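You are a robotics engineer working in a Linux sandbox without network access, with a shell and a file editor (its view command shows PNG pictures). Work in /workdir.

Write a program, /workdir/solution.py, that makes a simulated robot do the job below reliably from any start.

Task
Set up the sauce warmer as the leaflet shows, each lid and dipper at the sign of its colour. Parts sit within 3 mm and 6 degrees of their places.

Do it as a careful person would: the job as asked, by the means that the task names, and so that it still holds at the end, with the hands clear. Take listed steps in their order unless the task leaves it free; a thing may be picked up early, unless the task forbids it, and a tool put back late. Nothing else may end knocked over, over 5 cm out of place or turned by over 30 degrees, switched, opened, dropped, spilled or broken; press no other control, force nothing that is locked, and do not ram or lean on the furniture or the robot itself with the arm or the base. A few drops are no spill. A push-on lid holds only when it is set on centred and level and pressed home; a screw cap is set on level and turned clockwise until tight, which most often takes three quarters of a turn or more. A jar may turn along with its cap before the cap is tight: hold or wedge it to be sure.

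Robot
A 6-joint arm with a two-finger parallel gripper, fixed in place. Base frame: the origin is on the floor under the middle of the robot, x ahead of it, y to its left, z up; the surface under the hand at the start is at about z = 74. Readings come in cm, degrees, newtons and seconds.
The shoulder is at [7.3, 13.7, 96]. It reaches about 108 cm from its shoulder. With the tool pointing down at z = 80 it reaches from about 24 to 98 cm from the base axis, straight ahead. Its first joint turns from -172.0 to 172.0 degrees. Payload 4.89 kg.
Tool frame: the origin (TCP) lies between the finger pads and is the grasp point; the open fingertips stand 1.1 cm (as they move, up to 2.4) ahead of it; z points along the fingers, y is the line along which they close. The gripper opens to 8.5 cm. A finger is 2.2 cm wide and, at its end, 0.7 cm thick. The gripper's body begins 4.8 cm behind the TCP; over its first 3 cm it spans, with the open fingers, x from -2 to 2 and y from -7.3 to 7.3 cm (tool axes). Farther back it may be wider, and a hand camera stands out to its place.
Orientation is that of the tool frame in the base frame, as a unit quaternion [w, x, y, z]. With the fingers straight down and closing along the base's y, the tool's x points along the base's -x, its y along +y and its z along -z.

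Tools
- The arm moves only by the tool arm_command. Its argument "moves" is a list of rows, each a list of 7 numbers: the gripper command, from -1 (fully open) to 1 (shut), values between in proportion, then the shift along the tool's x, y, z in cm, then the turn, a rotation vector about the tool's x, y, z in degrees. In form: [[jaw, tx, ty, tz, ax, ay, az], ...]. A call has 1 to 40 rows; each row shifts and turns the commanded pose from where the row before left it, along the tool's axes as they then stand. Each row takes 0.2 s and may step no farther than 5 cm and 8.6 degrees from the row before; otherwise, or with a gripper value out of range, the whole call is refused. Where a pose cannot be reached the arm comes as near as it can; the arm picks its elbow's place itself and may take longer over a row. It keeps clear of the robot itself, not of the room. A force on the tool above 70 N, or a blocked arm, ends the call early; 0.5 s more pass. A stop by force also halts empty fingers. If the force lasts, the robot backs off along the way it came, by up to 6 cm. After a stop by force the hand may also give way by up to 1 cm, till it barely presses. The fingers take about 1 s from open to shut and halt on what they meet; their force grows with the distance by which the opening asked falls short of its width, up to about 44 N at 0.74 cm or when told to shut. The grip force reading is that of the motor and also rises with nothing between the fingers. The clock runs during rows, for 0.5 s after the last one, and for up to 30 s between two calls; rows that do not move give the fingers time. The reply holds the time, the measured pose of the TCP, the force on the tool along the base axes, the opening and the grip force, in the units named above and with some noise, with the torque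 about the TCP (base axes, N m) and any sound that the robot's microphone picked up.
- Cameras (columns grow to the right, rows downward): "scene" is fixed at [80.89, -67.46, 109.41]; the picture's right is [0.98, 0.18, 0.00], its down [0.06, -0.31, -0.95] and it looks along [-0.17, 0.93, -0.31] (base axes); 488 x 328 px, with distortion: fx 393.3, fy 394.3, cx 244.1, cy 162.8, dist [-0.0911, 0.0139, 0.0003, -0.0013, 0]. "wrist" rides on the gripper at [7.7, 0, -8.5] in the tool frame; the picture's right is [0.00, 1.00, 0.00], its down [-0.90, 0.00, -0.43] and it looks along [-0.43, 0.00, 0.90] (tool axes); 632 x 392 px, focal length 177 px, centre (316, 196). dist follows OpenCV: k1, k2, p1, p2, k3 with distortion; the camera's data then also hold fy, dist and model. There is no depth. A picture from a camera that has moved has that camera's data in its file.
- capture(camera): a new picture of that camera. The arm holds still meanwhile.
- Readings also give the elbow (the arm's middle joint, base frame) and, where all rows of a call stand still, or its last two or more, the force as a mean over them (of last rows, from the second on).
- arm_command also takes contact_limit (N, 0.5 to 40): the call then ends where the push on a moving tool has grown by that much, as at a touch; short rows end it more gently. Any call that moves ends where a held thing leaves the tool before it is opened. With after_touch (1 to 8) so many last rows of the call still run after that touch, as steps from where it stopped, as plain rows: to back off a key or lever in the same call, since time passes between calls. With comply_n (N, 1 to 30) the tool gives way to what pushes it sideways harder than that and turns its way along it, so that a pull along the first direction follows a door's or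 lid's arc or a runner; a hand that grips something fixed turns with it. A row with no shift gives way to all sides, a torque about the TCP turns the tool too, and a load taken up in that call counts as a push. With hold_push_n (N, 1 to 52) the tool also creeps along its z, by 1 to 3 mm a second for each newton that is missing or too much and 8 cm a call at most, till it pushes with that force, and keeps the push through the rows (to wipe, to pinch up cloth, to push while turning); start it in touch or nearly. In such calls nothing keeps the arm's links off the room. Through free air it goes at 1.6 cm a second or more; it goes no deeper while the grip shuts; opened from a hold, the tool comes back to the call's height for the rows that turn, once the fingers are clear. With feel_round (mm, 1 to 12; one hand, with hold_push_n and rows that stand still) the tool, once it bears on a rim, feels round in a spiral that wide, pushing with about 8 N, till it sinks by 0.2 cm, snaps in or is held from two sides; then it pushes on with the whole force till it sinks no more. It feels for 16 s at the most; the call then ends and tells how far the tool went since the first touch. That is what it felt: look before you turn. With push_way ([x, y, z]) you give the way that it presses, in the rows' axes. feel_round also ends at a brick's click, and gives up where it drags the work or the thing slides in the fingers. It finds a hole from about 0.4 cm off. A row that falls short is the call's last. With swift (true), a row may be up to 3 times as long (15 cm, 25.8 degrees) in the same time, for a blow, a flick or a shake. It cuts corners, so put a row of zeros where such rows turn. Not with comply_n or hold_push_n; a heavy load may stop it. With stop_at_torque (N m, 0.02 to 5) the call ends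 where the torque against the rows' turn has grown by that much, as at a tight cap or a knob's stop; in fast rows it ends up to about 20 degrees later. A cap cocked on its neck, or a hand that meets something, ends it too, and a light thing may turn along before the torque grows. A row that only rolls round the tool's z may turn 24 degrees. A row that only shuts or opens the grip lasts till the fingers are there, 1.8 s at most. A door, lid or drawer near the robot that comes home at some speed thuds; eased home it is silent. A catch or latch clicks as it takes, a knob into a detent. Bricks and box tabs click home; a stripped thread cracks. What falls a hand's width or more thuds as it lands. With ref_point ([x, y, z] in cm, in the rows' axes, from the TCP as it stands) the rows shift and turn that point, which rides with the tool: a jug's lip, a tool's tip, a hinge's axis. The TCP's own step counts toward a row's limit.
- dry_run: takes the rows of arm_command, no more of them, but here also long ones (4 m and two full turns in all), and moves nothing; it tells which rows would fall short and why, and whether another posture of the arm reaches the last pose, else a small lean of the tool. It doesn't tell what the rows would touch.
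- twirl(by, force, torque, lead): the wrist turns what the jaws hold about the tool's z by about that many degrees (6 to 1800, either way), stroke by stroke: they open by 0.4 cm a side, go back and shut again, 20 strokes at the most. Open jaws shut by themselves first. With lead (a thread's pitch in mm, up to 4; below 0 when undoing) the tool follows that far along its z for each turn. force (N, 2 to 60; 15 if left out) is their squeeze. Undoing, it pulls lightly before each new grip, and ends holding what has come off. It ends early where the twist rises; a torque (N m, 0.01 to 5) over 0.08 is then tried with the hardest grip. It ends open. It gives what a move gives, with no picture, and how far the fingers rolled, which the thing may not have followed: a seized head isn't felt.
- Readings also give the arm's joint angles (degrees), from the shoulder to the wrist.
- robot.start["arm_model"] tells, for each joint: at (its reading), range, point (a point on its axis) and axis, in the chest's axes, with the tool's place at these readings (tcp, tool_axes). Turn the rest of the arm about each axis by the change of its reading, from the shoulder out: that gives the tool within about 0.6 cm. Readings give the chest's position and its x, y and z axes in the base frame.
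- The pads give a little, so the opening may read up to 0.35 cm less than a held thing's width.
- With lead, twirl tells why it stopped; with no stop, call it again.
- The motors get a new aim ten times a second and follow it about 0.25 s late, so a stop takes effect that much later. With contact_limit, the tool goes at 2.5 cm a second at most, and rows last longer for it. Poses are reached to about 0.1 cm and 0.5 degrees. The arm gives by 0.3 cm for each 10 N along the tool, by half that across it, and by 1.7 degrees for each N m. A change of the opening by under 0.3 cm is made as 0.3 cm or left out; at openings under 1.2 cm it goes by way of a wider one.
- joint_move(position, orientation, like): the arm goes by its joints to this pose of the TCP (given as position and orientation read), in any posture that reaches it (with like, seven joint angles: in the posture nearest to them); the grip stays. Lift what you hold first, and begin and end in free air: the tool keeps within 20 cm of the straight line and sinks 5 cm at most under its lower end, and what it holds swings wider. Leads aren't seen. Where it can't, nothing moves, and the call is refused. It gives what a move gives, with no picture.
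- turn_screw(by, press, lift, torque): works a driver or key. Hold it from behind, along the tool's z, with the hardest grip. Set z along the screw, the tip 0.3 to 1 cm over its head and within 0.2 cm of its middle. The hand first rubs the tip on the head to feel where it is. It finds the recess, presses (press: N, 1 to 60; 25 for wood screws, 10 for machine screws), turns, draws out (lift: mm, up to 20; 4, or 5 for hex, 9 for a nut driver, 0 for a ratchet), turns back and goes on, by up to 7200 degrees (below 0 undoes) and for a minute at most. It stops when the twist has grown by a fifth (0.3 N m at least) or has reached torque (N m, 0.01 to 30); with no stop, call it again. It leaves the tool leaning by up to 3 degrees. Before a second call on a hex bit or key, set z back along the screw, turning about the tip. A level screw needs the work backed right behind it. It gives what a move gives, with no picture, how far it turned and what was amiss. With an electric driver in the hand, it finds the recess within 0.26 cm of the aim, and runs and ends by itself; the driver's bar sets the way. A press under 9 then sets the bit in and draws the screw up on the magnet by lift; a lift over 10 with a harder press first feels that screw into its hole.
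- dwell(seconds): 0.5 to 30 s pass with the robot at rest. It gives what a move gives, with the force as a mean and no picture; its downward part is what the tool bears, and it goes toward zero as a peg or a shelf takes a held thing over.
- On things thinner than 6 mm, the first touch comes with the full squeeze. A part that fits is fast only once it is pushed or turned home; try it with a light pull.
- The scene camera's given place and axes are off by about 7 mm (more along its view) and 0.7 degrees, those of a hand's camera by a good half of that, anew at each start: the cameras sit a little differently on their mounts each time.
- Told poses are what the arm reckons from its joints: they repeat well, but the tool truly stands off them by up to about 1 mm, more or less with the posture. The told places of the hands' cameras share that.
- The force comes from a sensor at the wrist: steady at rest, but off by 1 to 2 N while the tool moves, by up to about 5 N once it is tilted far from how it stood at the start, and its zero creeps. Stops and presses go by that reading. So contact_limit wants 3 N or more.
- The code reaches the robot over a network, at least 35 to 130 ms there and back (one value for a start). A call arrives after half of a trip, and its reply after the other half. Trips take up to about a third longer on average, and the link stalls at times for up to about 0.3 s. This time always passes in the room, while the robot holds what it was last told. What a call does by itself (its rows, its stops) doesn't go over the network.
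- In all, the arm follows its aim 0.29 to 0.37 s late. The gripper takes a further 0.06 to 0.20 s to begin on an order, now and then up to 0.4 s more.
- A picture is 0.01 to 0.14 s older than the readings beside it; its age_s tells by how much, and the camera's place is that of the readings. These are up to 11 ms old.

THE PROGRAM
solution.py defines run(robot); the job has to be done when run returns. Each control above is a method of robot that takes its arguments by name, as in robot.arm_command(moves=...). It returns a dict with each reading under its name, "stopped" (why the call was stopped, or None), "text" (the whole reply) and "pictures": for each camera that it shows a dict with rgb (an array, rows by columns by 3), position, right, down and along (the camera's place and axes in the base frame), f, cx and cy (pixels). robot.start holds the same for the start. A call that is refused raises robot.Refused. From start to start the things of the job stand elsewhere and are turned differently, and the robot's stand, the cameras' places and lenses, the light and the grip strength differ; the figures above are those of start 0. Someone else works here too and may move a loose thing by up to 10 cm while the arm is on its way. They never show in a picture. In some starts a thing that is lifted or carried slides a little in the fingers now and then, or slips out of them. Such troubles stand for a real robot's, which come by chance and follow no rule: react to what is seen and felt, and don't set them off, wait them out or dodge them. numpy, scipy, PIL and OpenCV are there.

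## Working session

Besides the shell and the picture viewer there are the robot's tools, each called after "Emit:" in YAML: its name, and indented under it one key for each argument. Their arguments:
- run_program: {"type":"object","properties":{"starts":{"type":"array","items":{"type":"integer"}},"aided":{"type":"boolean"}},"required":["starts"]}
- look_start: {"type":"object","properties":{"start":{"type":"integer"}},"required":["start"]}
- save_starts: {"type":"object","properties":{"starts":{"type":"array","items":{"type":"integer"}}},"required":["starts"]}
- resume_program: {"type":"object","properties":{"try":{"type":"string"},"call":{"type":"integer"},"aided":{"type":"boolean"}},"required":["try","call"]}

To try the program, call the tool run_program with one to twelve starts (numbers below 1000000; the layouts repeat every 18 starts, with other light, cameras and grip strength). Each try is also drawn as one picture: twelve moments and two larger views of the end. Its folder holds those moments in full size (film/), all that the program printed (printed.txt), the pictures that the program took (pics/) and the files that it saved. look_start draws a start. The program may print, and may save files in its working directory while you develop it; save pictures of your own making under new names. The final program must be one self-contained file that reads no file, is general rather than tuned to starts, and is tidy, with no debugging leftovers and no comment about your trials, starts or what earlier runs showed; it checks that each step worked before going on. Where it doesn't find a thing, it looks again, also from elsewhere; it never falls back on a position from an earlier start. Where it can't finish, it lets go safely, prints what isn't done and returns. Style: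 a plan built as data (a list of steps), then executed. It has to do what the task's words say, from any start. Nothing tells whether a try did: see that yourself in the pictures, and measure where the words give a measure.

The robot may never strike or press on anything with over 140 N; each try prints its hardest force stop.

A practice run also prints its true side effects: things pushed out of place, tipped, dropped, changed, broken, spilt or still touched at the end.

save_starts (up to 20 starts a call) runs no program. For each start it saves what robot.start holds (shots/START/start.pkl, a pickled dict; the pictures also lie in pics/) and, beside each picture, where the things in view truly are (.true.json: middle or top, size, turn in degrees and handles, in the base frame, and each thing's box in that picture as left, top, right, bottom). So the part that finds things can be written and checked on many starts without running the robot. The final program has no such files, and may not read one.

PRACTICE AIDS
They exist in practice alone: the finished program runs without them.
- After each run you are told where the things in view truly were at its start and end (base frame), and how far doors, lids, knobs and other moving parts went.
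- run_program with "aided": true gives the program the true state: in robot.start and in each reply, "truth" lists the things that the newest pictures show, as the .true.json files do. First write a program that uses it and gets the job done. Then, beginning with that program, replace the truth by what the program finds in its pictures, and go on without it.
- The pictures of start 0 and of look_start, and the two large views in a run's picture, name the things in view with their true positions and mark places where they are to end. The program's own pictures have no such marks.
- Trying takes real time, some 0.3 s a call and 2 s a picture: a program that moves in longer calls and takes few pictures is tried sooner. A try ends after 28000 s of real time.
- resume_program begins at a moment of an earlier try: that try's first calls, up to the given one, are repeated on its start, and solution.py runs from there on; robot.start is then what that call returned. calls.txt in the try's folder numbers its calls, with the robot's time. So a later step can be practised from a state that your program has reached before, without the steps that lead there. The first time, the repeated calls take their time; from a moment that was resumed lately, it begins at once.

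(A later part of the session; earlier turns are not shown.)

```bash
cd /workdir; cat src/m_worker.py src/p_plan.py src/r_run.py
```

```text
# ---------------------------------------------------------------------------------- handling

SQUEEZE = 0.8       # the fingers are told to close this much farther than the part is wide
ATTEMPTS = 24
TOLERANCE = (0.35, 6.0)     # a part seen farther off its place is taken and put in again


class Worker:
    """Carries out the steps of a plan."""

    def __init__(self, robot, plan):
        self.arm, self.plan = Arm(robot), plan
        self.world = World(self.arm.links)
        self.scout = Scout(self.arm, self.world)

    def part_at(self, step):
        """The thing that sits at a step's place, or None."""
        return next((thing for thing in self.world.things
                     if thing.place is not None and not thing.lost and gap(thing.place, step.place)[0] < 0.01), None)

    def carriers(self, step):
        return [self.part_at(other) for other in self.plan if other.name in step.onto and self.part_at(other)]

    def undone(self):
        return list(itertools.filterfalse(self.part_at, self.plan))

    def go_to_work(self, ready, *then):
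        """Takes the hand to where it is ready to go on to some poses; a retry will shun the last of them."""
        self.world.shunned.append(then[-1])
        travel(self.arm, self.world, ready, then)

    def tool_for(self, pose, over=0.0):
        """The tool's pose that holds the load some way over a pose."""
        return raised(pose @ self.world.grasp.tool, over)

    def holds(self):
        """Whether something keeps the fingers from closing as far as they are told to."""
        return self.arm.opening > max(self.world.grasp.width - SQUEEZE, 0) + 0.15

    def pick(self, transfer):
        """Goes to a part, looks at it from near by, grips it and lifts it."""
        arm, world, thing, grasp = self.arm, self.world, transfer.thing, transfer.grasp
        thing.pose = transfer.source
        arm.set_opening(grasp.opening)
        far, beside, tool = way_in(thing.pose, grasp)
        self.go_to_work(far, beside, *world.way_out(thing, thing.pose, grasp)[::-1], thing.pose @ grasp.tool)
        self.scout.confirm(thing, arm.look())
        far, beside, tool = way_in(thing.pose, grasp)
        over = TOUCH * grasp.grounded
        arm.glide((raised(far, over), 0.5), (raised(beside, over), 0.4), (raised(tool, over), 0.3), contact_limit=8)
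        if gap(arm.pose, raised(tool, over))[0] > 0.4:
            arm.glide((far, 1))
            raise Missing([thing], "the fingers met something")
        if grasp.grounded:
            arm.glide((raised(tool, -0.8), 0.1), contact_limit=3)
        arm.set_opening(grasp.width - SQUEEZE)
        if thing.kind.heavy and grasp.rearing:
            grasp = dataclasses.replace(grasp, tool=inverse(thing.pose) @ arm.pose)
        world.things.remove(thing)
        world.load, world.grasp = thing, grasp
        thing.place = None
        if not self.holds() or arm.opening > grasp.width + 0.4:
            self.release()
            raise Missing([thing], "the fingers did not close on it as they should")
        arm.glide(*[(pose, 0.5) for pose in world.way_up(thing.pose @ grasp.first, thing.pose)])
        self.check_hold(fresh=True)

    def glance(self):
        world = self.world
        if not self.holds():
            raise Trouble("it slipped out of the fingers")
        return Glance(world.grasp.profile or world.load.kind.shape, self.arm.look(), self.arm.pose, world.bodies())

    def check_hold(self, fresh=False):
        """Sees how the part now sits in the fingers; gives the view.

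        The edges behind a part can mislead, so a slide counts only if a second view bears it out.
        """
        arm, world = self.arm, self.world
        held, glance = world.carried[1], self.glance()
        if world.load.kind.heavy:
            held = glance.fit(held, give=(0.5, 0.5, 0.5, 5, 5, 5), reaches=(10, 8, 6, 4, 3, 2, 1.5, 1.2))
        else:
            held = glance.fit(held, (0.1, 0.07, 0.02, 1.5, 1.5, 1.5)) if fresh else held
            first, slides = glance, [] if world.grasp.blind else glance.slides(held)
            if likeliest_hold(held, slides, [first]) is not held:
                arm.glide((raised(arm.pose, 1.5), 0.5))
                glance = self.glance()
                held = likeliest_hold(held, slides + glance.slides(held), [first, glance])
        if glance.match(held).edges < 0.15 and world.load.kind.steady:
            raise BadHold("it is not to be seen in the fingers")
        world.grasp = dataclasses.replace(world.grasp, tool=inverse(held))
        glance.view.carried = [(world.load.kind.shape, arm.pose @ held)]
        return glance.view

    def release(self):
        """Opens the fingers and draws the hand back."""
        arm, world = self.arm, self.world
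        world.load.pose = arm.pose @ inverse(world.grasp.tool)
        world.things.append(world.load)
        world.load = None
        arm.set_opening(world.grasp.opening)
        arm.glide((arm.pose @ shift(0, 0, -2), 0.4), (arm.pose @ shift(0, 0, -BACK_OFF), 1.5))

    def seat(self, step):
        """The step's place, shifted and turned as far as the parts that carry it force it off."""
        base, pose = self.scout.base.pose, self.scout.base.pose @ step.place
        due, found = [], []
        for carrier in self.carriers(step):
            anchor = np.clip((inverse(carrier.place) @ step.place)[:3, 3], *carrier.kind.shape.bounds)
            due.append(moved(base @ carrier.place, anchor) * (1, 1, 0))
            found.append(moved(carrier.pose, anchor) * (1, 1, 0))
        if not due:
            return pose
        off = np.mean(found, 0) - np.mean(due, 0)
        return nudged(pose, unit(off) * max(norm(off) - self.scout.kinds[step.kind].play, 0),
                      swing(due[-1] - due[0], found[-1] - found[0]))

    def choose_goal(self, goals):
        best = self.world.best_goal(self.world.load, self.world.grasp, goals, self.arm.pose)
        if best is None:
            raise BadHold("as it is held, it cannot be put down there")
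        return best[1]

    def aim(self, step, turned):
        """The part's goal, as a view shows both the part and its seat."""
        view = self.check_hold()
        self.scout.confirm(self.scout.base, view)
        for carrier in self.carriers(step):
            self.scout.refit(carrier, [view])
        return self.seat(step) @ turned

    def line_up(self, step, turned):
        """Brings the part just over its seat; gives its goal."""
        kind = self.world.load.kind
        self.arm.glide((self.tool_for(self.aim(step, turned), kind.entry + HOVER / 2), 0.5))
        goal = self.aim(step, turned)
        foot = kind.shape.outline[kind.shape.outline[:, 2] < 0.01]
        self.arm.settle(self.tool_for(goal, kind.entry + HOVER / 2), moved(self.world.carried[1], foot))
        return goal

    def lower(self, goal):
        """Lowers the part until it touches, or as far as the fingers have room."""
        depth = (self.tool_for(goal, self.world.load.kind.drop or -0.4) - self.arm.pose)[2, 3]
        self.arm.glide((raised(self.arm.pose, depth), 0.12), contact_limit=4)

    def is_home(self, goal):
        """Whether the part in the hand is down in its seat, by the arm's own reckoning."""
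        kind = self.world.load.kind
        x, y, z = (self.arm.pose @ self.world.carried[1] - goal)[:3, 3]
        return np.hypot(x, y) < 0.4 and -0.5 < z - kind.drop < min(0.55 * kind.entry, 0.45)

    def insert(self, step):
        """Carries the part to the step's place, lowers it into its seat and lets it go."""
        arm, thing, kind = self.arm, self.world.load, self.world.load.kind
        goal = self.choose_goal(kind.equivalents(self.seat(step)))
        turned = inverse(self.seat(step)) @ goal
        self.go_to_work(self.tool_for(goal, kind.entry + 2 * HOVER), self.tool_for(goal))
        for attempt in range(4):
            goal = self.line_up(step, turned)
            self.lower(goal)
            if attempt and not self.is_home(goal):
                arm.follow([arm.pose] * 3, hold_push_n=8, feel_round=3, push_way=(-Z @ arm.pose[:3, :3]).tolist())
                self.check_hold()
            elif not (arm.stopped or kind.drop):
                self.check_hold()
            if self.is_home(goal):
                self.release()
                thing.pose, thing.place = goal, step.place @ turned
                self.world.shunned.clear()
                return
            arm.glide((raised(arm.pose, (self.tool_for(goal, kind.entry + HOVER) - arm.pose)[2, 3]), 0.3))
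        raise BadHold("it does not go into its seat")

    def set_down(self, goal):
        """Carries the part to a free spot, lowers it until it touches and leaves it there.

        A heavy part goes down in the reverse of the way in which it would come up.
        """
        arm, world, thing = self.arm, self.world, self.world.load

        def way_down():
            over = world.way_out(thing, goal, world.grasp) if thing.kind.heavy else [self.tool_for(goal, 2 * HOVER)]
            return [*over[::-1], self.tool_for(goal)]
        self.go_to_work(*way_down())
        with contextlib.suppress(BadHold):
            self.check_hold()
        if thing.kind.heavy:
            arm.glide(*[(pose, 0.6) for pose in way_down()])
        else:
            arm.glide((self.tool_for(goal, HOVER), 0.5), (self.tool_for(goal, -HOVER), 0.12), contact_limit=4)
        self.release()
        self.scout.examine(thing, thing.pose, [])
        if thing.lost:
            raise Missing([thing], "it did not stay as it was put down")

    def put_aside(self):
        """Leaves the part in the hand at a free spot, upright if it can be."""
        world, thing = self.world, self.world.load
        for turn, spot in itertools.product([0 * X, *thing.kind.tumbles], world.free_spots(thing)):
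            goals = [tipped(thing.kind.shape, rest, world.grasp) for rest in world.resting_poses(thing, turn, spot)]
            if best := world.best_goal(thing, world.grasp, goals, self.arm.pose):
                return self.set_down(best[1])
        raise Trouble("there is no spot to put it down")

    def is_at(self, thing, place):
        off, middle = inverse(self.scout.base.pose @ place) @ thing.pose, thing.kind.shape.middle
        turn = norm(spin_of(off)) if thing.kind.symmetry else angle_between(off[:3, 2], Z)
        return norm(moved(off, middle) - middle) < TOLERANCE[0] and turn < TOLERANCE[1]

    def check_seat(self, thing, views):
        """A part counts as seated only while views, or in doubt nearer ones, show it in its place."""
        if not (self.scout.refit(thing, views, (0.1, 0.1, 0.05, 1, 1, 3)) and self.is_at(thing, thing.place)):
            self.scout.examine(thing, thing.pose, [])
        if not self.is_at(thing, thing.place):
            thing.place = None

    def fetch(self, step):
        """Picks up a part for the step or, if no grasp would bring it there well, moves it to where one will.

        A part that lies loose on the warmer or against it would be in the way of others, so it goes first.
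        """
        world, kind, base = self.world, self.scout.kinds[step.kind], self.scout.base
        things = [thing for thing in world.things if thing.kind is kind and thing.place is None]
        warmer = [(base.kind.shape, base.pose)]
        things = [thing for thing in things if touches(kind.shape, thing.pose, warmer)][:1] or things
        goals = kind.equivalents(self.seat(step))
        for leeway in (0, 0.25, 0.5):
            if transfer := world.next_move(things, goals, self.arm.pose, leeway):
                break
        else:
            raise Missing(things, "no grasp is clear")
        self.pick(transfer)
        if not any(transfer.goal is goal for goal in goals):
            self.set_down(transfer.goal)

    def attempt(self, step):
        if self.world.load and self.world.grasp.makeshift:
            raise BadHold("it is held in a makeshift way")
        if self.world.load:
            self.check_hold()
        else:
            self.fetch(step)
        if self.world.load:
            self.insert(step)
            view = self.arm.look()
            self.scout.refit(self.scout.base, [view])
            self.check_seat(self.part_at(step), [view])

    def inspect(self):
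        """Looks at the warmer from all round, and checks every part that is not under another."""
        scout, spot = self.scout, moved(inverse(self.world.board), self.scout.base.middle)
        views = [view for turn in (0, -60, -120, 180, 120, 60) for view in scout.look_at(spot, 27, turn, 25)]
        scout.refit(scout.base, views)
        done = list(filter(self.part_at, self.plan))
        for step in done:
            if not any(step.name in other.onto + other.over for other in done):
                self.check_seat(self.part_at(step), views)

    def find(self, thing):
        """Finds a lost thing again. It may have stayed in, or fallen into, a seat or a stand for its kind."""
        places = [step.place for step in self.undone() if step.kind == thing.kind.name]
        stands = [pose for shape, pose in self.world.stands.values() if shape is thing.kind.stand]
        self.scout.find_again(thing, [self.scout.base.pose @ place for place in places] + stands)
        thing.place = next((turned for place in places for turned in thing.kind.equivalents(place)
                            if self.is_at(thing, turned)), None)

    def recover(self, trouble):
        """Gets rid of a bad hold, and finds again what is no longer where it was."""
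        world, load = self.world, self.world.load
        for thing in getattr(trouble, "things", []):
            thing.lost = True
        if load and not self.holds():
            self.release()
            load.lost = True
            if load.kind.heavy:
                self.find(self.scout.base)
            self.find(load)
            self.inspect()
        elif load and isinstance(trouble, BadHold) and not world.grasp.wedging:
            self.put_aside()
        for thing in world.things * 2:
            if thing.lost:
                self.find(thing)

    def build(self):
        """Does the steps in their order, going back to any whose part has left its place."""
        attempts, step, trouble = collections.Counter(), self.plan[0], None
        while self.undone() and attempts[step] < ATTEMPTS:
            try:
                self.recover(trouble)
                trouble = None
                if self.undone():
                    step = step if self.world.load else self.undone()[0]
                    self.attempt(step)
                if not self.undone():
                    self.inspect()
            except Trouble as error:
                print(f"{step.name}: {error}")
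                trouble = error
            attempts[step] += trouble.weight if trouble else 1

    def withdraw(self):
        """Leaves what is still in the hand on the board, and takes the hand up and clear."""
        with contextlib.suppress(Trouble):
            if self.world.load and self.holds():
                self.put_aside()
        if not self.world.load or not self.holds():
            self.arm.set_opening(FULL_OPENING)
        rise = max(self.world.board[2, 3] + 30 - self.arm.pose[2, 3], 0)
        self.arm.glide((self.world.above(self.arm.pose, self.arm.pose[2, 3] + rise), 3))


# -------------------------------------------------------------------------------------- plan

@dataclass(frozen=True, eq=False)
class Step:
    """One part to put in its place, given in the frame of the warmer's base."""
    name: str
    kind: str
    place: np.ndarray
    onto: tuple = ()        # the steps whose parts carry this one; without any, the base does
    over: tuple = ()        # other steps whose parts it covers


def make_plan():
    """The leaflet's steps. Seen from the signs, its colours run yellow, green, red."""
    places = (("left", -PITCH, "yellow"), ("middle", 0, "green"), ("right", PITCH, "red"))
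    plate_top = DECK + PANEL_HEIGHT + PLATE_THICKNESS
    pot_top = plate_top + RIM_THICKNESS
    return [
        *(Step(f"{side} candle", "candle", shift(x, CANDLE_Y, DECK)) for side, x, _ in places),
        Step("left panel", "panel", shift(-PANEL_X, CANDLE_Y, DECK)),
        Step("right panel", "panel", shift(PANEL_X, CANDLE_Y, DECK)),
        Step("top plate", "plate", shift(0, CANDLE_Y, DECK + PANEL_HEIGHT), ("left panel", "right panel"),
             tuple(f"{side} candle" for side, _, _ in places)),
        *(Step(f"{side} pot", "pot", shift(x, CANDLE_Y, pot_top - POT_HEIGHT), ("top plate",))
          for side, x, _ in places),
        *(Step(f"{colour} lid", f"{colour} lid", shift(x, CANDLE_Y, pot_top - LID_PLUG), (f"{side} pot",))
          for side, x, colour in places),
        *(Step(f"{colour} dipper", f"{colour} dipper", shift(x, DIPPER_Y, DECK)) for _, x, colour in places),
        *(Step(f"{colour} sign", f"{colour} sign", shift(x, SIGN_Y, DECK)) for _, x, colour in places)]


def run(robot):
    plan = make_plan()
    worker = Worker(robot, plan)
    try:
        worker.scout.find_all(collections.Counter(step.kind for step in plan))
        worker.build()
    except (Trouble, robot.Refused) as error:
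        print("giving up:", error)
    worker.withdraw()
    undone = [step.name for step in worker.undone()]
    print("not done: " + ", ".join(undone) if undone else "the warmer is set up")
```

```bash
cd /workdir; sed -n 294,354p src/g_world.py; cat src/x_debug.py; cat t72.py
```

```text
    def next_move(self, things, goals, near, leeway=0.0):
        """The transfer of one of some parts to a goal or, if that is awkward, to a free spot; or None.

        There the part is stood up or, if it has fallen, only laid as suits the grasp after that.
        A way by several moves costs what the worst of them does. With some leeway, the fingers may
        brush other things as they go for the part.
        """
        best, limit, stops = None, np.inf, []
        for thing in things:
            if transfer := self.transfer(thing, thing.pose, goals, near, limit):
                best, limit = transfer, transfer.cost
        for thing in things if limit > AWKWARD else []:
            picks = {grasp: pick for grasp in thing.kind.grasps
                     if (pick := self.best_source(thing, grasp, thing.pose, near, limit, leeway))}
            stops += [(thing, picks, spot) for spot in self.free_spots(thing) if picks]
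        for thing, picks, spot in stops:
            if transfer := self.stand_up(thing, thing.pose, spot, near, limit - REGRASP, picks):
                upright = nudged(transfer.goal, turn=swing(transfer.goal[:3, 2], Z))
                then = self.transfer(thing, upright, goals, near)
                cost = max(transfer.cost, then.cost if then else 2 * AWKWARD) + REGRASP
                best, limit = (transfer, cost) if cost < limit else (best, limit)
        for rank, (thing, picks, spot) in enumerate(stops):
            for rest in self.lying_poses(thing, spot) if limit > 2 * AWKWARD or not rank else []:
                most = limit - 2 * REGRASP
                transfer = self.lay_down(thing, rest, near, most, picks)
                if then := transfer and (self.transfer(thing, rest, goals, near, most)
                                         or self.stand_up(thing, rest, spot, near, most)):
                    best, limit = transfer, max(transfer.cost, then.cost) + 2 * REGRASP
        return best

    def traverse(self, start, goal, bulge):
        """Poses a row apart, on a line or (with a bulge) on an arc round the shoulder.

        The wrist turns the way in which its last joint has room. A heavy load keeps its slope as it does.
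        """
        ends = np.array([start[:3, 3], goal[:3, 3]]) - self.links.shoulder
        bearings, radii = np.degrees(np.arctan2(ends[:, 1], ends[:, 0])), norm(ends[:, :2])
        (yaw, lean), (last_yaw, last_lean) = yaw_and_lean(start), yaw_and_lean(goal)
        turn = bearings[1] - bearings[0] - (self.links.solve(goal)[1] - self.links.solve(start)[1])
        turn += wrapped(last_yaw - yaw - turn)
        length = norm(ends[1] - ends[0]) * (1.3 if bulge else 1) + 2 * abs(bulge)
        count = int(max(length / 3.5, (abs(turn) + norm(last_lean - lean)) / 7.5)) + 1
        poses, swivel = [], turn * Z * bool(self.load and self.load.kind.heavy)
        for part in np.arange(1, count + 1) / count:
            mix = np.array([1 - part, part])
            radius = mix @ radii + bulge * np.sin(np.pi * part)
            at = moved(spin(mix @ bearings * Z), (radius, 0, mix @ ends[:, 2])) if bulge else mix @ ends
            leans = moved(spin(part * swivel), lean), moved(spin((part - 1) * swivel), last_lean)
            poses.append(tool_pose(at + self.links.shoulder, yaw + part * turn, mix @ leans))
        return poses

    def above(self, pose, height):
        """A tool pose straight over one or back along its axis, as near to a height as can be reached."""
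        rise = height - pose[2, 3]
        options = (option for by in [rise, *np.arange(rise - 1, 0, -1), 0]
                   for option in (raised(pose, by), pose @ shift(0, 0, by / pose[2, 2])))
        return next((option for option in options if self.links.solve(option)[0] > 0), pose)

    def routes(self, start, goal, opening, bodies, load=None):
        """Lists of poses that lead over everything to a goal; a load stays as low as is safe."""
        margin, floor = (2.0, min(start[2, 3], goal[2, 3])) if load else (2.5, max(start[2, 3], goal[2, 3]))


# ---- development only
import pickle, time, os, sys, traceback
np.set_printoptions(precision=2, suppress=True, linewidth=200)
_L = open('log.txt', 'w', buffering=1); _S = dict(n=0, W=None, step='', fits=[], calls=0, done=[], troubles=0)
_RES = open('/workdir/resume.txt').read().strip() if os.path.exists('/workdir/resume.txt') else None
_MAXT = int(open('/workdir/maxtrouble.txt').read()) if os.path.exists('/workdir/maxtrouble.txt') else 999
def LOG(*a): print(f"[{_S['calls']}]", *a, file=_L)
_KEYS = 'clock,position,orientation,ft_force,mean force,wrist_torque,gripper_width,grip_force,joint angles,elbow,joints allow a turn about the tool\'s z of,chest position,chest axes'.split(',')
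class _Robot:
    def __init__(s, r, start): s.r = r; s.start = start; s.Refused = r.Refused
    def __getattr__(s, n):
        def f(**k):
            rep = getattr(s.r, n)(**k); _S['calls'] += 1
            if isinstance(rep, dict) and rep.get('truth'): _S['truth'] = rep['truth']
            if n == 'arm_command':
                _S['rep'] = rep; extra = [l for l in rep['text'].strip().split('\n') if l.split(':')[0] not in _KEYS and not l.startswith('stopped')]
                if extra or rep['stopped'] and 'as much as was asked' not in rep['stopped']: LOG('   CMD', {a: b for a, b in k.items() if a != 'moves'}, rep['stopped'], '|', extra)
            if n == 'dry_run' and 'fall short' in rep['text']: LOG('   DRY', rep['text'][:100])
            return rep
        return f
_look = Arm.look
def look(s):
    v = _look(s); v.n = _S['calls']; v.opening = s.opening; v.tool = s.pose; return v
Arm.look = look
def rel(a, b, shape):
    d = inverse(a) @ b; return f"{moved(d, shape.middle) - shape.middle} {spin_of(d).round(1)}"
def keep(tag, thing, views, before, pose=None):
    W = _S['W']; _S['fits'].append(dict(tag=tag, step=_S['step'], kind=thing.kind.name, before=before, pose=(thing.pose if pose is None else pose).copy(), views=[(v.n, v.opening, v.tool) for v in views], mount=W.arm.mount.pose, board=W.world.board, place=thing.place,
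        carried=[(W.world.load.kind.name, p) for _, p in views[0].carried if W.world.load and thing is not W.world.load],
        others=[(t.kind.name, t.pose.copy()) for t in W.world.things if t is not thing], stands=[(t.kind.name, p) for t, (_, p) in W.world.stands.items()]))
def wrap(cls, name):
    def deco(g):
        f = getattr(cls, name); setattr(cls, name, lambda s, *a, **k: g(f, s, *a, **k))
    return deco
def mm(m): return f'e{m.edges:.2f} c{m.colours:.1f} s{m.shown:.1f}'
@wrap(Scout, 'refit')
def _(f, s, thing, views, *a, **k):
    b = thing.pose.copy(); r = f(s, thing, views, *a, **k); m = match(thing.kind.shape, thing.pose, views, s.world.bodies(thing))
    keep('refit', thing, views, b)
    if not r or gap(b, thing.pose)[0] > .1 or m.support < .45: LOG('  refit', thing.kind.name, r, mm(m), rel(b, thing.pose, thing.kind.shape))
    return r
@wrap(Scout, 'has_left')
def _(f, s, thing, views):
    r = f(s, thing, views)
    if r: LOG('  LEFT', thing.kind.name, mm(match(thing.kind.shape, thing.pose, views, s.world.bodies(thing)))); keep('left', thing, views, thing.pose)
    return r
@wrap(Worker, 'check_hold')
def _(f, s, **k):
    h0 = s.world.carried[1]; v = f(s, **k); b = s.arm.pose @ h0; t = s.world.load; c, v.carried = v.carried, []; p = c[0][1]; m = match(s.world.grasp.profile or t.kind.shape, p, [v], s.world.bodies()); keep('hold', t, [v], b, p); v.carried = c
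    R = s.arm.pose[:3, :3]; g = gap(p, b); t.pose = p
    LOG('  hold' if g[0] < (.25 if k or s.world.grasp.wedging else .001) and g[1] < 3 else '  SLID', f'w{s.arm.opening:.2f}', mm(m), (p - b)[:3, 3] @ R, (spin_of(p @ inverse(b)) @ R).round(1), truly(t)); return v
_lh = likeliest_hold
def likeliest_hold(held, slides, glances):
    r = _lh(held, slides, glances)
    if len(glances) > 1 and r is held: LOG('  no slide after all')
    return r
@wrap(Worker, 'pick')
def _(f, s, T):
    g = T.grasp; a, b = T.source @ g.tool, T.goal @ g.tool
    LOG(f"{_S['step']}: pick at {moved(inverse(s.world.board), T.thing.middle).round(1)} tilt {angle_between(T.source[:3,2],Z):.0f} cost {T.cost:.1f} w{g.width} lean {angle_between(a[:3,2],-Z):.0f}/{angle_between(b[:3,2],-Z):.0f} clr {s.world.pick_clearance(T.thing,g,T.source):.1f}/{s.world.place_clearance(T.thing,g,T.goal):.1f} hid {s.world.hidden(T.thing, raised(T.goal, T.thing.kind.entry + .5), g):.1f}")
    return f(s, T)
@wrap(World, 'way_up')
def _(f, s, start, pose):
    r = f(s, start, pose)
    if len(r) != len(s.way_out(s.load, pose, s.grasp)): LOG('  SIDESTEP', (r[1] - r[0])[:3, 3] @ s.board[:3, :3])
    return r
@wrap(Worker, 'is_home')
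def _(f, s, goal):
    r = f(s, goal); LOG('  home', r, (s.arm.pose @ s.world.carried[1] - goal)[:3, 3] @ s.scout.base.pose[:3, :3], 'stopped' if s.arm.stopped else 'no stop'); return r
def truly(t):
    T = [u for u in _S.get('truth', []) if all(w in u['name'] for w in t.kind.name.split())]
    if not T: return ''
    u = min(T, key=lambda u: norm(u['centre'] - t.middle)); R = _S['W'].scout.base.pose[:3, :3]; B = [b for b in _S['truth'] if 'base' in b['name']]
    if B: _S['tb'] = shift(*B[0]['centre'][:2], B[0]['foot_top_z'][0]) @ spin(B[0]['yaw'] * Z)
    return f"| true {(u['centre'] - t.middle) @ R} tilt {u['tilt']}" + (f" inbase {(u['centre'] - _S['tb'][:3, 3]) @ spin(heading(_S['W'].scout.base.pose) * Z)[:3, :3]}" if 'tb' in _S and t.place is not None else '')
@wrap(Worker, 'check_seat')
def _(f, s, t, views):
    p = t.place; f(s, t, views); q, t.place = t.place, p
    LOG('  SITS', t.kind.name, q is not None and not t.lost, rel(s.scout.base.pose @ p, t.pose, t.kind.shape), truly(t)); t.place = q
@wrap(Scout, 'examine')
def _(f, s, t, pose, views):
    n = len(views); f(s, t, pose, views); keep('exam', t, views[n:] or views, pose); LOG('  examine', t.kind.name, not t.lost, mm(match(t.kind.shape, t.pose, views[n:] or views, s.world.bodies(t))), rel(pose, t.pose, t.kind.shape), truly(t))
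def dump(s):
    w = s.world; T = w.things + ([w.load] if w.load else [])
    pickle.dump(dict(things=[(t.kind.name, t.pose, t.place, t.lost) for t in T], stands={T.index(t): p for t, (_, p) in w.stands.items()}, board=w.board, mount=s.arm.mount.pose, jaw=s.arm.jaw,
        calls=_S['calls'], start={k: v for k, v in s.arm.robot.start.items() if k != 'pictures'}, rep={k: v for k, v in _S['rep'].items() if k != 'pictures'},
        v2=1, load=w.load and (w.grasp.tool, w.grasp.width, w.grasp.cost, w.grasp.sidle, w.grasp.wedging, w.grasp.grounded, w.grasp.rearing, w.grasp.profile is not None), mk=w.load and w.grasp.makeshift), open(f"state{_S['calls']}.pkl", 'wb'))
def restore(s, D):
    w = s.world; T = [Thing(s.scout.kinds[n], p, pl, h and 'v2' in D) for n, p, pl, h in D['things']]; w.things = list(T); s.scout.base = [t for t in T if t.kind.name == 'base'][0]
    w.stands = {T[i]: (T[i].kind.stand, p) for i, p in D['stands'].items()}; w.board = D['board']; w.furniture = [table_shape()]; s.arm.mount.pose = D['mount']; s.arm.jaw = D['jaw']; s.arm.note(D['rep'])
    _S['calls'] = D['calls']; _S['rep'] = D['rep']
    if D['load']: w.load = w.things.pop(); w.grasp = Grasp(*D['load'][:7], makeshift=D.get('mk', False), profile=next(g.profile for g in w.load.kind.grasps if g.profile) if D['load'][7] else None)
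@wrap(Worker, 'attempt')
def _(f, s, step):
    dump(s); _S['step'] = step.name; return f(s, step)
@wrap(Worker, 'recover')
def _(f, s, tr):
    if tr: LOG(' TROUBLE', tr, moved(inverse(s.world.board), s.arm.pose[:3, 3]).round(1)); _S['troubles'] += 1
    if _S['troubles'] > _MAXT: raise KeyboardInterrupt
    if tr and s.world.load: dump(s)
    return f(s, tr)
@wrap(Worker, '__init__')
def _(f, s, *a):
    _S['W'] = s; return f(s, *a)
@wrap(Scout, 'find_again')
def _(f, s, t, *a):
    b = t.middle; r = f(s, t, *a); LOG('  found again', t.kind.name, moved(inverse(s.world.board), b).round(1), '->', moved(inverse(s.world.board), t.middle).round(1), f'tilt {angle_between(t.pose[:3,2],Z):.0f}'); return r
@wrap(Scout, 'candidates')
def _(f, s, t, sweep, seats=()):
    keep('cand', t, sweep.views, t.pose); _S['fits'][-1].update(seats=list(seats), grid=(sweep.grid[0, 0, :2], sweep.grid[-1, -1, :2], sweep.cell), lost=[u.lost for u in s.world.things if u is not t]); r = f(s, t, sweep, seats)
    LOG('  cands', [f"{mm(x)} {moved(inverse(s.world.board) @ x.pose, t.kind.shape.middle).round(1)} t{angle_between(x.pose[:3,2],Z):.0f}" for x in r[:3]]); return r
@wrap(Scout, 'find_all')
def _(f, s, w):
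    if _RES:
        W = _S['W']; restore(W, pickle.load(open('/workdir/' + _RES, 'rb')))
        if W.world.load: W.recover(None)
        return
    r = f(s, w); LOG('board', s.world.board[:3, 3], round(heading(s.world.board), 1), 'mount', s.arm.mount.pose[:3, 3], spin_of(s.arm.mount.pose), 'base', s.base.pose[:3, 3], spin_of(spin(-heading(s.base.pose) * Z) @ s.base.pose)); return r
_search = search
def search(sweep, kind, rests, count, *a, **k):
    t = time.process_time(); r = _search(sweep, kind, rests, count, *a, **k)
    if len(r) < count or min(x.support for x in r) < .45 or _S['step']: LOG('  search', kind.name, len(rests), [mm(x) for x in r], f'{time.process_time()-t:.0f}s')
    return r
import json
_INJ = json.load(open('/workdir/inject.txt')) if os.path.exists('/workdir/inject.txt') else None
if _INJ:
    _S.update(tried=collections.Counter(), quit=set(), per=collections.Counter())
    @wrap(Worker, 'undone')
    def _(f, s):
        bad = set(_S['quit'])
        for st in s.plan:
            if bad & set(st.onto): bad.add(st.name)
        return [st for st in f(s) if st.name not in bad and any(t.kind.name == st.kind and t.place is None for t in s.world.things + [s.world.load] * bool(s.world.load)) + (not s.world.things) and not any(w in st.name for w in _INJ['skip'])]
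    @wrap(Worker, 'recover')
    def _(f, s, tr):
        if tr:
            _S['per'][_S['step']] += 9 if 'any more' in str(tr) else 3 if 'no grasp' in str(tr) else 0 if 'test drop' in str(tr) else 1
            if _S['per'][_S['step']] > 7:
                LOG(' QUIT', _S['step'], tr); _S['quit'].add(_S['step']); _S['step'] = ''
                if s.world.load and s.holds(): s.put_aside()
                if 'any more' in str(tr): s.world.things[:] = [t for t in s.world.things if not t.lost]; _S['gone'] = _S.get('gone', 0) + 1
                if _S.get('gone', 0) > 1: raise KeyboardInterrupt
                for t in s.world.things: t.lost = False
                return
        return f(s, tr)
    @wrap(Worker, 'insert')
    def _(f, s, step):
        if 'rng' not in _S: _S['rng'] = np.random.default_rng(int(1000 * abs(s.world.board[0, 3])) + _INJ.get('seed', 0))
        _S['drop'] = _S['tried'][step.name] < _INJ.get('n', 1) and _S['rng'].random() < _INJ['p'].get(step.kind.split()[-1], 0); _S['tried'][step.name] += 1
        try: return f(s, step)
        finally: _S['drop'] = False
    @wrap(Arm, 'follow')
    def _(f, s, poses, **k):
        if not _S.get('drop'): return f(s, poses, **k)
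        _S['drop'] = False; n = max(2, int(len(poses) * _S['rng'].uniform(*_INJ.get('at', (.15, 1.05))))); poses = (poses + poses[-1:] * 9)[:n + 2]
        if len(poses) > 30: f(s, poses[:-20]); poses = poses[-20:]
        rows = s.rows(poses + poses[-1:] * 3); wide = max(1 - 2 * (s.opening + 1.5) / FULL_OPENING, -1)
        for r in rows[-5:]: r[0] = wide
        s.note(s.robot.arm_command(moves=rows)); LOG(' INJECT', _S['step'], moved(inverse(_S['W'].world.board), s.pose[:3, 3]).round(1))
        f(s, [s.pose] * 2); s.stopped = 'test drop'; return False
_run = run
def run(robot):
    t = time.time()
    try: _run(_Robot(robot, pickle.load(open('/workdir/' + _RES, 'rb'))['start'] if _RES else robot.start))
    except KeyboardInterrupt: LOG('too many troubles')
    except Exception: LOG(traceback.format_exc()); raise
    finally:
        pickle.dump(_S['fits'], open('fits.pkl', 'wb')); LOG('END', f'{time.time()-t:.0f}s real, cpu {time.process_time():.0f}s, clock', _S['rep'].get('clock'))
from t53 import *
for a in sys.argv[1:]:
    run,n=a.split(':')
    F=[F for F in show.fits(run) if F['tag']=='cand' and F['views'][-1][0]==int(n)][0]
    W,t,sw=setup(run,F); w=W.world; t0=time.time(); E=long_edges(sw.views,t.middle); print(a,len(E),round(time.time()-t0),'s')
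    for ends in E[:30]:
        c=[clearance(np.array([[*p,0]]),w.bodies()) for p in spaced(*ends,2)]
        t0=time.time(); R=[fit_at_rest(t.kind,g,sw,w.bodies(),(.5,.5,.7,8,8,8)) for g in poses_along(t.kind.shape,ends,sw.views)] if np.median(c)>.4 else []
        print(moved(inverse(w.board),ends).round(1).ravel(),f'{min(c):.1f} {np.median(c):.1f} {time.time()-t0:.0f}s',[f"{x.support:.2f} {moved(inverse(w.board)@x.pose,t.kind.shape.middle).round(1)} t{angle_between(x.pose[:3,2],Z):.0f}" for x in R])
```

```bash
cd /workdir; cat src/e_search.py
```

```text
SURE = 0.33         # from this support on, a thing counts as found


def fit(shape, pose, views, others, give, reaches, axes=np.eye(3), pivot=None):
    """The pose near the given one at which the shape's edges meet those of the pictures.

    give tells how far it may be expected to shift along the axes and to turn about them, round
    the pivot or else its middle.
    """
    pivot = shape.middle if pivot is None else pivot
    frame = np.kron(np.eye(2), axes)
    stiffness = frame @ np.diag(1 / np.square(give, dtype=float)) @ frame.T
    total = np.zeros(6)
    for reach in reaches:
        edges = [view.edges_of(shape, pose, others) for view in views]
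        for _ in range(3):
            matrix, vector = stiffness.copy(), -stiffness @ total
            for view, seen in zip(views, edges):
                if len(seen[0]):
                    rows, offsets, _ = edge_equations(view, pose, pivot, seen, reach)
                    matrix += rows.T @ rows / reach
                    vector += rows.T @ offsets / reach
            step = np.linalg.solve(matrix, vector)
            total += step
            pose = nudged(pose, step[:3], step[3:], moved(pose, pivot))
    return pose


@dataclass(frozen=True)
class Match:
    """How well pictures bear out a shape at a pose: its edges and its colours, each from 0 to 1."""
    pose: np.ndarray
    edges: float
    colours: float
    shown: float        # how much of it the pictures would show, all added up

    @property
    def support(self):
        return self.edges * self.colours

    @property
    def merit(self):
        return self.support * self.shown ** 0.2


def match(shape, pose, views, others=()):
    met, count, agreed = 0.0, 0, collections.defaultdict(list)
    for view in views:
        points, tangents = view.edges_of(shape, pose, others)
        if len(points):
            offset, clear, _ = view.measure(moved(pose, points), tangents @ pose[:3, :3].T, 1.5)
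            met += (clear * ramp(abs(offset), 1.4, 0.6)).sum()
            count += len(points)
        for colour, patch in shape.colours_at(pose).items():
            patch = patch[view.sees(patch, others)]
            if len(patch):
                agreed[colour] += list(sample(view.colours[colour], view.project(patch)[0][None])[0])
    coloured = min((np.mean(values) for values in agreed.values()), default=1.0)
    return Match(pose, met / (count + 10), ramp(coloured, 0.15, 0.65), count / len(shape.points))


def fitted(shape, guess, views, others, give, reaches=(4, 3, 2, 1.5, 1.2)):
    return match(shape, fit(shape, guess, views, others, give, reaches), views, others)


class Glance:
    """A view of a part in the fingers. Its methods take and give the part's pose in the tool's frame.

    One view tells little about distance. But between the pads a part all but only slides straight
    up or down, under its weight or a push, and turns about the closing line.
    """

    def __init__(self, shape, view, tool, others):
        self.shape, self.view, self.tool, self.others = shape, view, tool, others
        self.plumb = spin(np.degrees(np.arctan2(-tool[2, 0], -tool[2, 2])) * Y)[:3, :3]     # its z is down
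        self.tinge = view.tinge(shape.dyed[0]) if shape.dyed else None

    def match(self, held):
        return match(self.shape, self.tool @ held, [self.view], self.others)

    def fit(self, held, give, reaches=(2, 1.5, 1.2)):
        return inverse(self.tool) @ fit(self.shape, self.tool @ held, [self.view], self.others, give, reaches,
                                        self.tool[:3, :3] @ self.plumb, inverse(held)[:3, 3])

    def cover(self, held):
        """The pixels that the part's dyed block would cover, each as a vote by its colour.

        A face that is seen at a flat angle is a mirror: it need not show the colour at all.
        """
        if not self.shape.dyed:
            return np.zeros(1)
        colour, middle, half = self.shape.dyed
        view, pose, votes = self.view, self.tool @ held @ shift(middle), []
        eye, corners = moved(inverse(pose), view.eye), half * [*itertools.product((-1, 1), repeat=3)]
        for axis in np.flatnonzero(abs(eye) > half):
            pixels, _ = view.project(moved(pose, corners[corners[:, axis] * eye[axis] > 0]))
            face = np.zeros(view.free.shape, np.uint8)
            face = cv2.fillConvexPoly(face, cv2.convexHull(np.int32(16 * pixels)), 1, shift=4) * view.free > 0
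            squarely = ramp((abs(eye) - half)[axis] / norm(eye), 0.2, 0.5)
            votes.append(view.colours[colour][face] - squarely * (1 - self.tinge[face]))
        return 1.4 * np.concatenate(votes)

    def doubt(self, offsets, turn):
        """How much better than no slide a slide has to explain the pictures."""
        return 0.03 + 0.04 * np.hypot(norm(offsets @ self.plumb / (0.1, 0.3, 0.5)), turn / 5) ** 0.7

    def slides(self, held):
        """A few poses after a slide that is large enough to show plainly, all with strong edges."""
        view, pose = self.view, self.tool @ held
        outline, tangents = view.edges_of(self.shape, pose, self.others)
        if not len(outline):
            return []
        some = slice(None, None, len(outline) // 60 + 1)
        outline, tangents = outline[some], tangents[some]
        before, _, across = view.directions(moved(pose, outline), tangents @ pose[:3, :3].T)
        grid = np.mgrid[-0.18:0.19:0.06, 0:1, -1.2:2.31:0.07][:, :, 0].T @ self.plumb.T
        offsets, angles, merits = grid.reshape(-1, 3), np.arange(-24, 24.1, 0.5), []
        for angle in angles:
            pixels, _ = view.project(moved(self.tool, moved(spin(angle * Y) @ held, outline) + offsets[:, None]))
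            slope = norm(sample(view.tones, pixels + across / 2) - sample(view.tones, pixels - across / 2))
            merits.append(np.where(view.shows(pixels), np.tanh(slope / 0.1), 0.3).mean(1) - self.doubt(offsets, angle))
        merits = np.reshape(merits, (-1, *grid.shape[:2]))
        peaks = np.where(merits == ndimage.maximum_filter(merits, (11, 7, 13)), merits, -1).ravel()
        guesses = [shift(offsets[index % len(offsets)]) @ spin(angles[index // len(offsets)] * Y) @ held
                   for index in np.argsort(-peaks)[:4]]
        return [slid for slid in (self.fit(guess, (0.02, 0.05, 0.07, 1, 1.5, 1)) for guess in guesses)
                if abs(((view.project(moved(self.tool @ slid, outline))[0] - before) * across).sum(1)).max() > 1.8]


def likeliest_hold(held, slides, glances):
    """Of a part's pose in the hand, give or take a pixel, and some after slides, the one best borne out."""
    def merit(options):
        return np.mean([glance.match(option).edges + glance.cover(option).sum() / area
                        for glance, option in zip(glances, options)])

    def merit_of_slide(slid):
        slide = slid @ inverse(held)
        return merit([slid] * len(glances)) - 1.5 * glances[0].doubt(slide[:3, 3], norm(spin_of(slide)))
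    area = max(len(glances[0].cover(held)), 300)
    still = merit([glance.fit(held, (0.02, 0.02, 0.04, 0.3, 0.4, 0.3), [1.2]) for glance in glances])
    return max([slid for slid in slides if merit_of_slide(slid) > still], key=merit_of_slide, default=held)


def calibrate(mount, shape, pose, views):
    """Finds how the camera sits on the hand from views of one level shape; gives the shape's pose."""
    stiffness = np.diag(1 / np.square([3, 3, 3, 0.001, 0.001, 10] + [0.5] * 6))
    for reach in (7, 6, 5, 4, 3, 2, 1.5, 1.2, 1.2):
        edges = [view.edges_of(shape, pose, ()) for view in views]
        for _ in range(4):
            matrix, vector = stiffness.copy(), np.zeros(12)
            for view, seen in zip(views, edges):
                rows, offsets, points = edge_equations(view, pose, shape.middle, seen, reach)
                axes, rate = view.camera[:3, :3], rows[:, :3]
                rows = np.c_[rows, -rate @ axes, -np.radians(np.cross(points - view.eye, rate)) @ axes]
                matrix += rows.T @ rows
                vector += rows.T @ offsets
            step = np.linalg.solve(matrix, vector)
            pose = nudged(pose, step[:3], step[3:6], moved(pose, shape.middle))
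            mount.pose = mount.pose @ shift(step[6:9]) @ spin(step[9:])
    return pose


class Sweep:
    """Level slices through a region, each holding the edges and colours that views see there.

    Only what truly lies in a slice falls on the same cells from all views, so sliding a shape's
    level edges over the slices finds it without a first guess.
    """

    def __init__(self, views, frame, low, high, cell=0.25):
        self.views, self.frame, self.cell = views, frame, cell
        x, y = np.meshgrid(*[np.arange(a, b, cell) for a, b in zip(low, high)])
        self.grid, self.slices = np.dstack([x, y, 0 * x]), {}

    def slice(self, level):
        if level not in self.slices:
            points = np.float32(moved(self.frame, self.grid + 2 * level * self.cell * Z))
            sums, weights = {}, 0.03
            for view in self.views:
                pixels, _ = view.project(points)
                ways = points - view.eye
                nearness = 120 * self.cell * ways[..., 2] / (ways ** 2).sum(-1)
                weight = np.float32(view.shows(pixels, 4) * np.square(nearness ** 2))
                layers = {name: sample(image, pixels) for name, image in view.colours.items()}
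                layers["cos"], layers["sin"] = grain(sample(view.tones, pixels))
                for name, layer in layers.items():
                    sums[name] = sums.get(name, 0) + layer * weight
                weights += weight
            self.slices[level] = {name: cv2.GaussianBlur(layer / weights, (0, 0), 0.6)
                                  for name, layer in sums.items()}
        return self.slices[level]

    def gather(self, name, points, weights, window):
        """For each cell of a window, the weighted mean of a layer at points laid out from it."""
        (top, bottom), (left, right) = window
        total = np.zeros((bottom - top, right - left), np.float32)
        cells = np.rint(points / self.cell / (1, 1, 2)).astype(int)
        for (x, y, level), weight in zip(cells.tolist(), weights.tolist()):
            row, column = max(top + y, 0), max(left + x, 0)
            part = self.slice(level)[name][row:max(bottom + y, 0), column:max(right + x, 0)]
            if part.size:
                covered = total[row - top - y:, column - left - x:][:len(part), :part.shape[1]]
                cv2.scaleAdd(part, weight, covered, covered)
        return total / len(points)

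    def score(self, shape, lie, allowed):
        """The score at each allowed cell for a shape that lies in a given way over it."""
        whole = [(0, size) for size in allowed.shape]
        score = allowed * np.min([self.gather(colour, patch, np.ones(len(patch)), whole)
                                  for colour, patch in shape.colours_at(lie).items()], axis=0)
        score *= score > 0.2
        if score.any():
            window = [(cells.min(), cells.max() + 1) for cells in np.nonzero(score)]
            eye = moved(inverse(lie), 500 * Z)
            points, tangents = shape.edges_from(eye)
            tangents = tangents @ lie[:3, :3].T
            keep = np.flatnonzero((abs(tangents[:, 2]) < 0.7) & ~shape.hides(points, eye))
            keep = keep[::len(keep) // 200 + 1]
            points, doubled = moved(lie, points[keep]), 2 * np.arctan2(tangents[keep, 1], tangents[keep, 0])
            score[tuple(slice(*span) for span in window)] *= (
                0.15 - self.gather("cos", points, np.cos(doubled), window)
                - self.gather("sin", points, np.sin(doubled), window))
        return score

    def guesses(self, shape, lies, count, taken=()):
        """The likeliest poses of a shape whose middle is not over a (shape, pose) body in taken."""
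        allowed = np.ones(self.grid.shape[:2], bool)
        for body, pose in taken:
            local = moved(inverse(pose) @ self.frame, self.grid)
            if abs(pose[2, 2]) > 0.7:
                allowed &= ((local < body.bounds[0]) | (local > body.bounds[1]))[..., :2].any(-1)
        best, which = np.zeros(allowed.shape, np.float32), np.zeros(allowed.shape, int)
        for index, lie in enumerate(lies):
            score = self.score(shape, lie, allowed)
            which[score > best] = index
            best = np.maximum(best, score)
        rows, columns = np.nonzero((best == ndimage.maximum_filter(best, 7)) & (best > 0.04))
        around = cv2.dilate(best, np.uint8(abs(np.hypot(*np.mgrid[-5:6, -5:6]) - 4.5) < 0.6))
        order = np.argsort((0.85 * around - best)[rows, columns])[:count]       # peaks before ridges
        return [self.frame @ shift(self.grid[row, column]) @ lies[which[row, column]]
                for row, column in zip(rows[order], columns[order])]

    def spots(self, colour):
        """The points at which several views agree on seeing a colour, the surest first."""
        ballots = [np.float32((view.free > 0) * (1.5 * view.colours[colour] - 0.5)) for view in self.views]
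        points = [moved(self.frame, self.grid + z * Z) for z in np.arange(-1.5, 20, 2 * self.cell)]
        votes = ndimage.gaussian_filter([sum(sample(ballot, view.project(level)[0])
                                             for ballot, view in zip(ballots, self.views)) for level in points], 1)
        lumps, count = ndimage.label(votes > np.maximum(1.1, 0.8 * ndimage.maximum_filter(votes, (7, 15, 15))))
        order = np.argsort(-ndimage.maximum(votes, lumps, np.arange(1, count + 1))) + 1 if count else []
        return [moved(self.frame, self.grid[0, 0] + (0, 0, -1.5) + self.cell * np.array([column, row, 2 * level]))
                for level, row, column in ndimage.center_of_mass(votes, lumps, order)]


def agreement(views, points, tangents):
    """For each row of edge points, how well views bear out that edges run through them."""
    total = np.zeros(len(points))
    for view, start in itertools.product(views, range(0, len(points), 600)):
        rows = slice(start, start + 600)
        pixels = view.project(points[rows])[0]
        x, y = np.moveaxis(unit(view.project(points[rows] + 0.05 * tangents[rows])[0] - pixels), -1, 0)
        cos, sin = np.moveaxis(sample(view.grain, pixels), -1, 0)
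        total[rows] += (cos * (y * y - x * x) - sin * 2 * x * y).mean(1)
    return total


def likeliest(shape, poses, views, count):
    """Of an array of poses, the few that views bear out best, all different and none deep in the table."""
    some = slice(None, None, len(shape.points) // 70 + 1)
    points = shape.points[some] @ poses[:, :3, :3].swapaxes(1, 2) + poses[:, None, :3, 3]
    above = points[..., 2].min(1) > TABLE_HEIGHT - 1
    poses, points = poses[above], points[above]
    scores = agreement(views, points, shape.tangents[some] @ poses[:, :3, :3].swapaxes(1, 2))
    for _ in range(count if above.any() else 0):
        best = scores.argmax()
        scores[norm(points[:, ::8] - points[best, ::8]).max(1) < 1.5] = -np.inf
        yield poses[best]


def poses_about(shape, spot, views):
    """The likeliest poses, turned any way, of a shape whose dyed block lies at a spot."""
    step = 40 / norm(shape.points - shape.dyed[1]).max()
    angles = [(yaw, tilt, roll - yaw) for tilt in np.arange(step / 2, 180, step) for roll in range(0, 360, 30)
              for yaw in np.arange(0, 360, step / np.sin(np.radians(tilt)))]
    poses = np.tile(shift(spot), (len(angles), 1, 1))
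    poses[:, :3, :3] = Rotation.from_euler("ZXZ", angles, degrees=True).as_matrix()
    return likeliest(shape, poses @ shift(-shape.dyed[1]), sorted(views, key=lambda view: norm(view.eye - spot))[:5], 8)


def long_edges(views, near):
    """The ends of long straight edges that views agree on, within 25 cm of a point; the surest first."""
    heights, found = np.mgrid[0:22:0.4, 0:22:0.4].reshape(2, -1).T + TABLE_HEIGHT, []
    parts = np.linspace(0, 1, 12)[:, None]
    for view in views:
        grey = cv2.normalize(view.tones.sum(2), None, 0, 255, cv2.NORM_MINMAX, cv2.CV_8U)
        for segment in cv2.createLineSegmentDetector().detect(grey)[0].reshape(-1, 2, 2):
            if norm(segment[1] - segment[0]) > 50 and view.shows(segment.mean(0), 3):
                rays = np.c_[(segment - view.centre) / view.focal, (1, 1)] @ view.camera[:3, :3].T
                ends = view.eye + rays * ((heights - view.eye[2]) / rays[:, 2])[..., None]
                ends = ends[norm(ends - near).max(1) < 25]
                if len(ends):
                    along = ends[:, 1:] - ends[:, :1]
                    scores = agreement(views, ends[:, :1] + parts * along, unit(along))
                    found.append((scores.max(), ends[scores.argmax()]))
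    return [ends for _, ends in sorted(found, key=lambda pair: -pair[0])]


def poses_along(shape, ends, views):
    """The likeliest poses of a long sheet that has one of its long edges on the line through two points."""
    edge = shift(ends.mean(0)) @ spin(swing(X, ends[1] - ends[0]))
    rolled = np.array([edge @ spin(roll * X) for roll in range(0, 360, 5)])
    slid = np.array([shift(x, shape.bounds[1][1], -shape.middle[2]) for x in np.arange(-12, 12.1, 0.5)])
    return likeliest(shape, (rolled[:, None] @ slid).reshape(-1, 4, 4), views, 2)


def ways_to_lie(kind, turn, height):
    """Poses of a part at rest, headed every way, with its coloured spot over the origin."""
    shape, pose = kind.shape, spin(turn)
    spot = next(iter(shape.colours_at(pose).values())).mean(0)
    points = moved(pose, shape.outline)
    pose = shift(-spot[0], -spot[1], height - points[:, 2].min()) @ pose
    upright = abs(pose[2, 2]) > 0.999
    if kind.symmetry == 0:
        turns = [0] if upright else np.arange(0, 360, 30 if pose[2, 2] > 0.9 else 15)
    else:
        step = min(15, 40 / norm((points - spot)[:, :2]).max())
        turns = np.arange(0, 360 / kind.symmetry if upright else 360, max(step, 3))
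    return [spin(angle * Z) @ pose for angle in turns]


def overlaps(shape, pose, others, taken, depth=0.25):
    """Whether a shape reaches into one of the other (shape, pose) bodies, or lies within a taken one."""
    def inside(point, body):
        return (np.minimum(point - body.bounds[0], body.bounds[1] - point) > -0.3).all()
    return (any(body.distance(moved(inverse(at) @ pose, shape.outline), 0).min() < -depth for body, at in others)
            or any(inside(moved(inverse(at) @ pose, shape.middle), body) for body, at in taken))


def touches(shape, pose, others):
    """Whether a shape lies on or against one of the other (shape, pose) bodies, or all but."""
    points = moved(pose, np.vstack([shape.outline, shape.points]))
    return any(body.distance(moved(inverse(at), points), 0).min() < 0.65 for body, at in others)


def is_sound(shape, found, others, taken):
    return found.support > SURE and found.shown > 0.3 and not overlaps(shape, found.pose, others, taken, depth=0.4)


def fit_at_rest(kind, guess, sweep, others, give):
    """The match of a part that may be shifted and turned by give.

    If it all but stands upright, it does; and so for standing on the board or the table.
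    """
    shape, views = kind.shape, sweep.views
    found = fitted(shape, guess, views, others, give)
    tilt = swing(found.pose[:3, 2], Z)
    if norm(tilt) > 14:
        return found
    upright = nudged(found.pose, turn=tilt, about=moved(found.pose, shape.middle))
    for floor in sweep.frame[2, 3] - np.array([0, BOARD_THICKNESS]):
        if abs(upright[2, 3] - floor) < 0.4:
            upright[2, 3], give = floor, (*give[:2], 0.01)
    level = fitted(shape, upright, views, others, (*give[:3], 0.01, 0.01, 8), (3, 2, 1.5, 1.2))
    leans = kind.tumbles and np.radians(norm(tilt)) * shape.radius > 0.35 and found.support > level.support + 0.05
    return found if leans else level


def search(sweep, kind, rests, count, others, taken, along=()):
    """The matches of up to count parts of a kind that lie in one of the rests, the best first.

    The other bodies may hide a part, as may those along with it, whose poses are in its frame and
    which keep it from tilting.
    """
    shape, tilt, candidates, found = kind.shape, 0.5 if along else 8, [], []
    for turn, heights in rests:
        lies = [lie for height in heights for lie in ways_to_lie(kind, turn, height)]
        for guess in sweep.guesses(shape, lies, count + 2, taken):
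            if not overlaps(shape, guess, others, taken, depth=0.25 * len(heights)):
                hiding = [*others, *((body, guess @ at) for body, at in along)]
                candidates.append(fit_at_rest(kind, guess, sweep, hiding, (1, 1, 0.2 * len(heights), tilt, tilt, 8)))
    for candidate in sorted(candidates, key=lambda candidate: -candidate.support):
        chosen = [(shape, other.pose) for other in found]
        if len(found) < count and is_sound(shape, candidate, [*others, *chosen], [*taken, *chosen]):
            found.append(candidate)
    return found


PLAIN = 0.08        # a face without a mark has less contrast than this


def right_way_up(shape, pose, views):
    """The pose of a part, turned over if need be so that it has its mark where the views show one."""
    if not shape.mark:
        return pose
    points, facing = shape.mark

    def contrast(pose):
        at, way = moved(pose, points), pose[:3, :3] @ facing
        seen = [sample(view.tones, view.project(at)[0][None])[0].std(0).sum() for view in views
                if unit(view.eye - at.mean(0)) @ way >= 0.3 * norm(way)]
        return np.median(seen) if seen else PLAIN
    return max(pose, pose @ nudged(shift(shape.middle), turn=180 * Y) @ shift(-shape.middle), key=contrast)
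```

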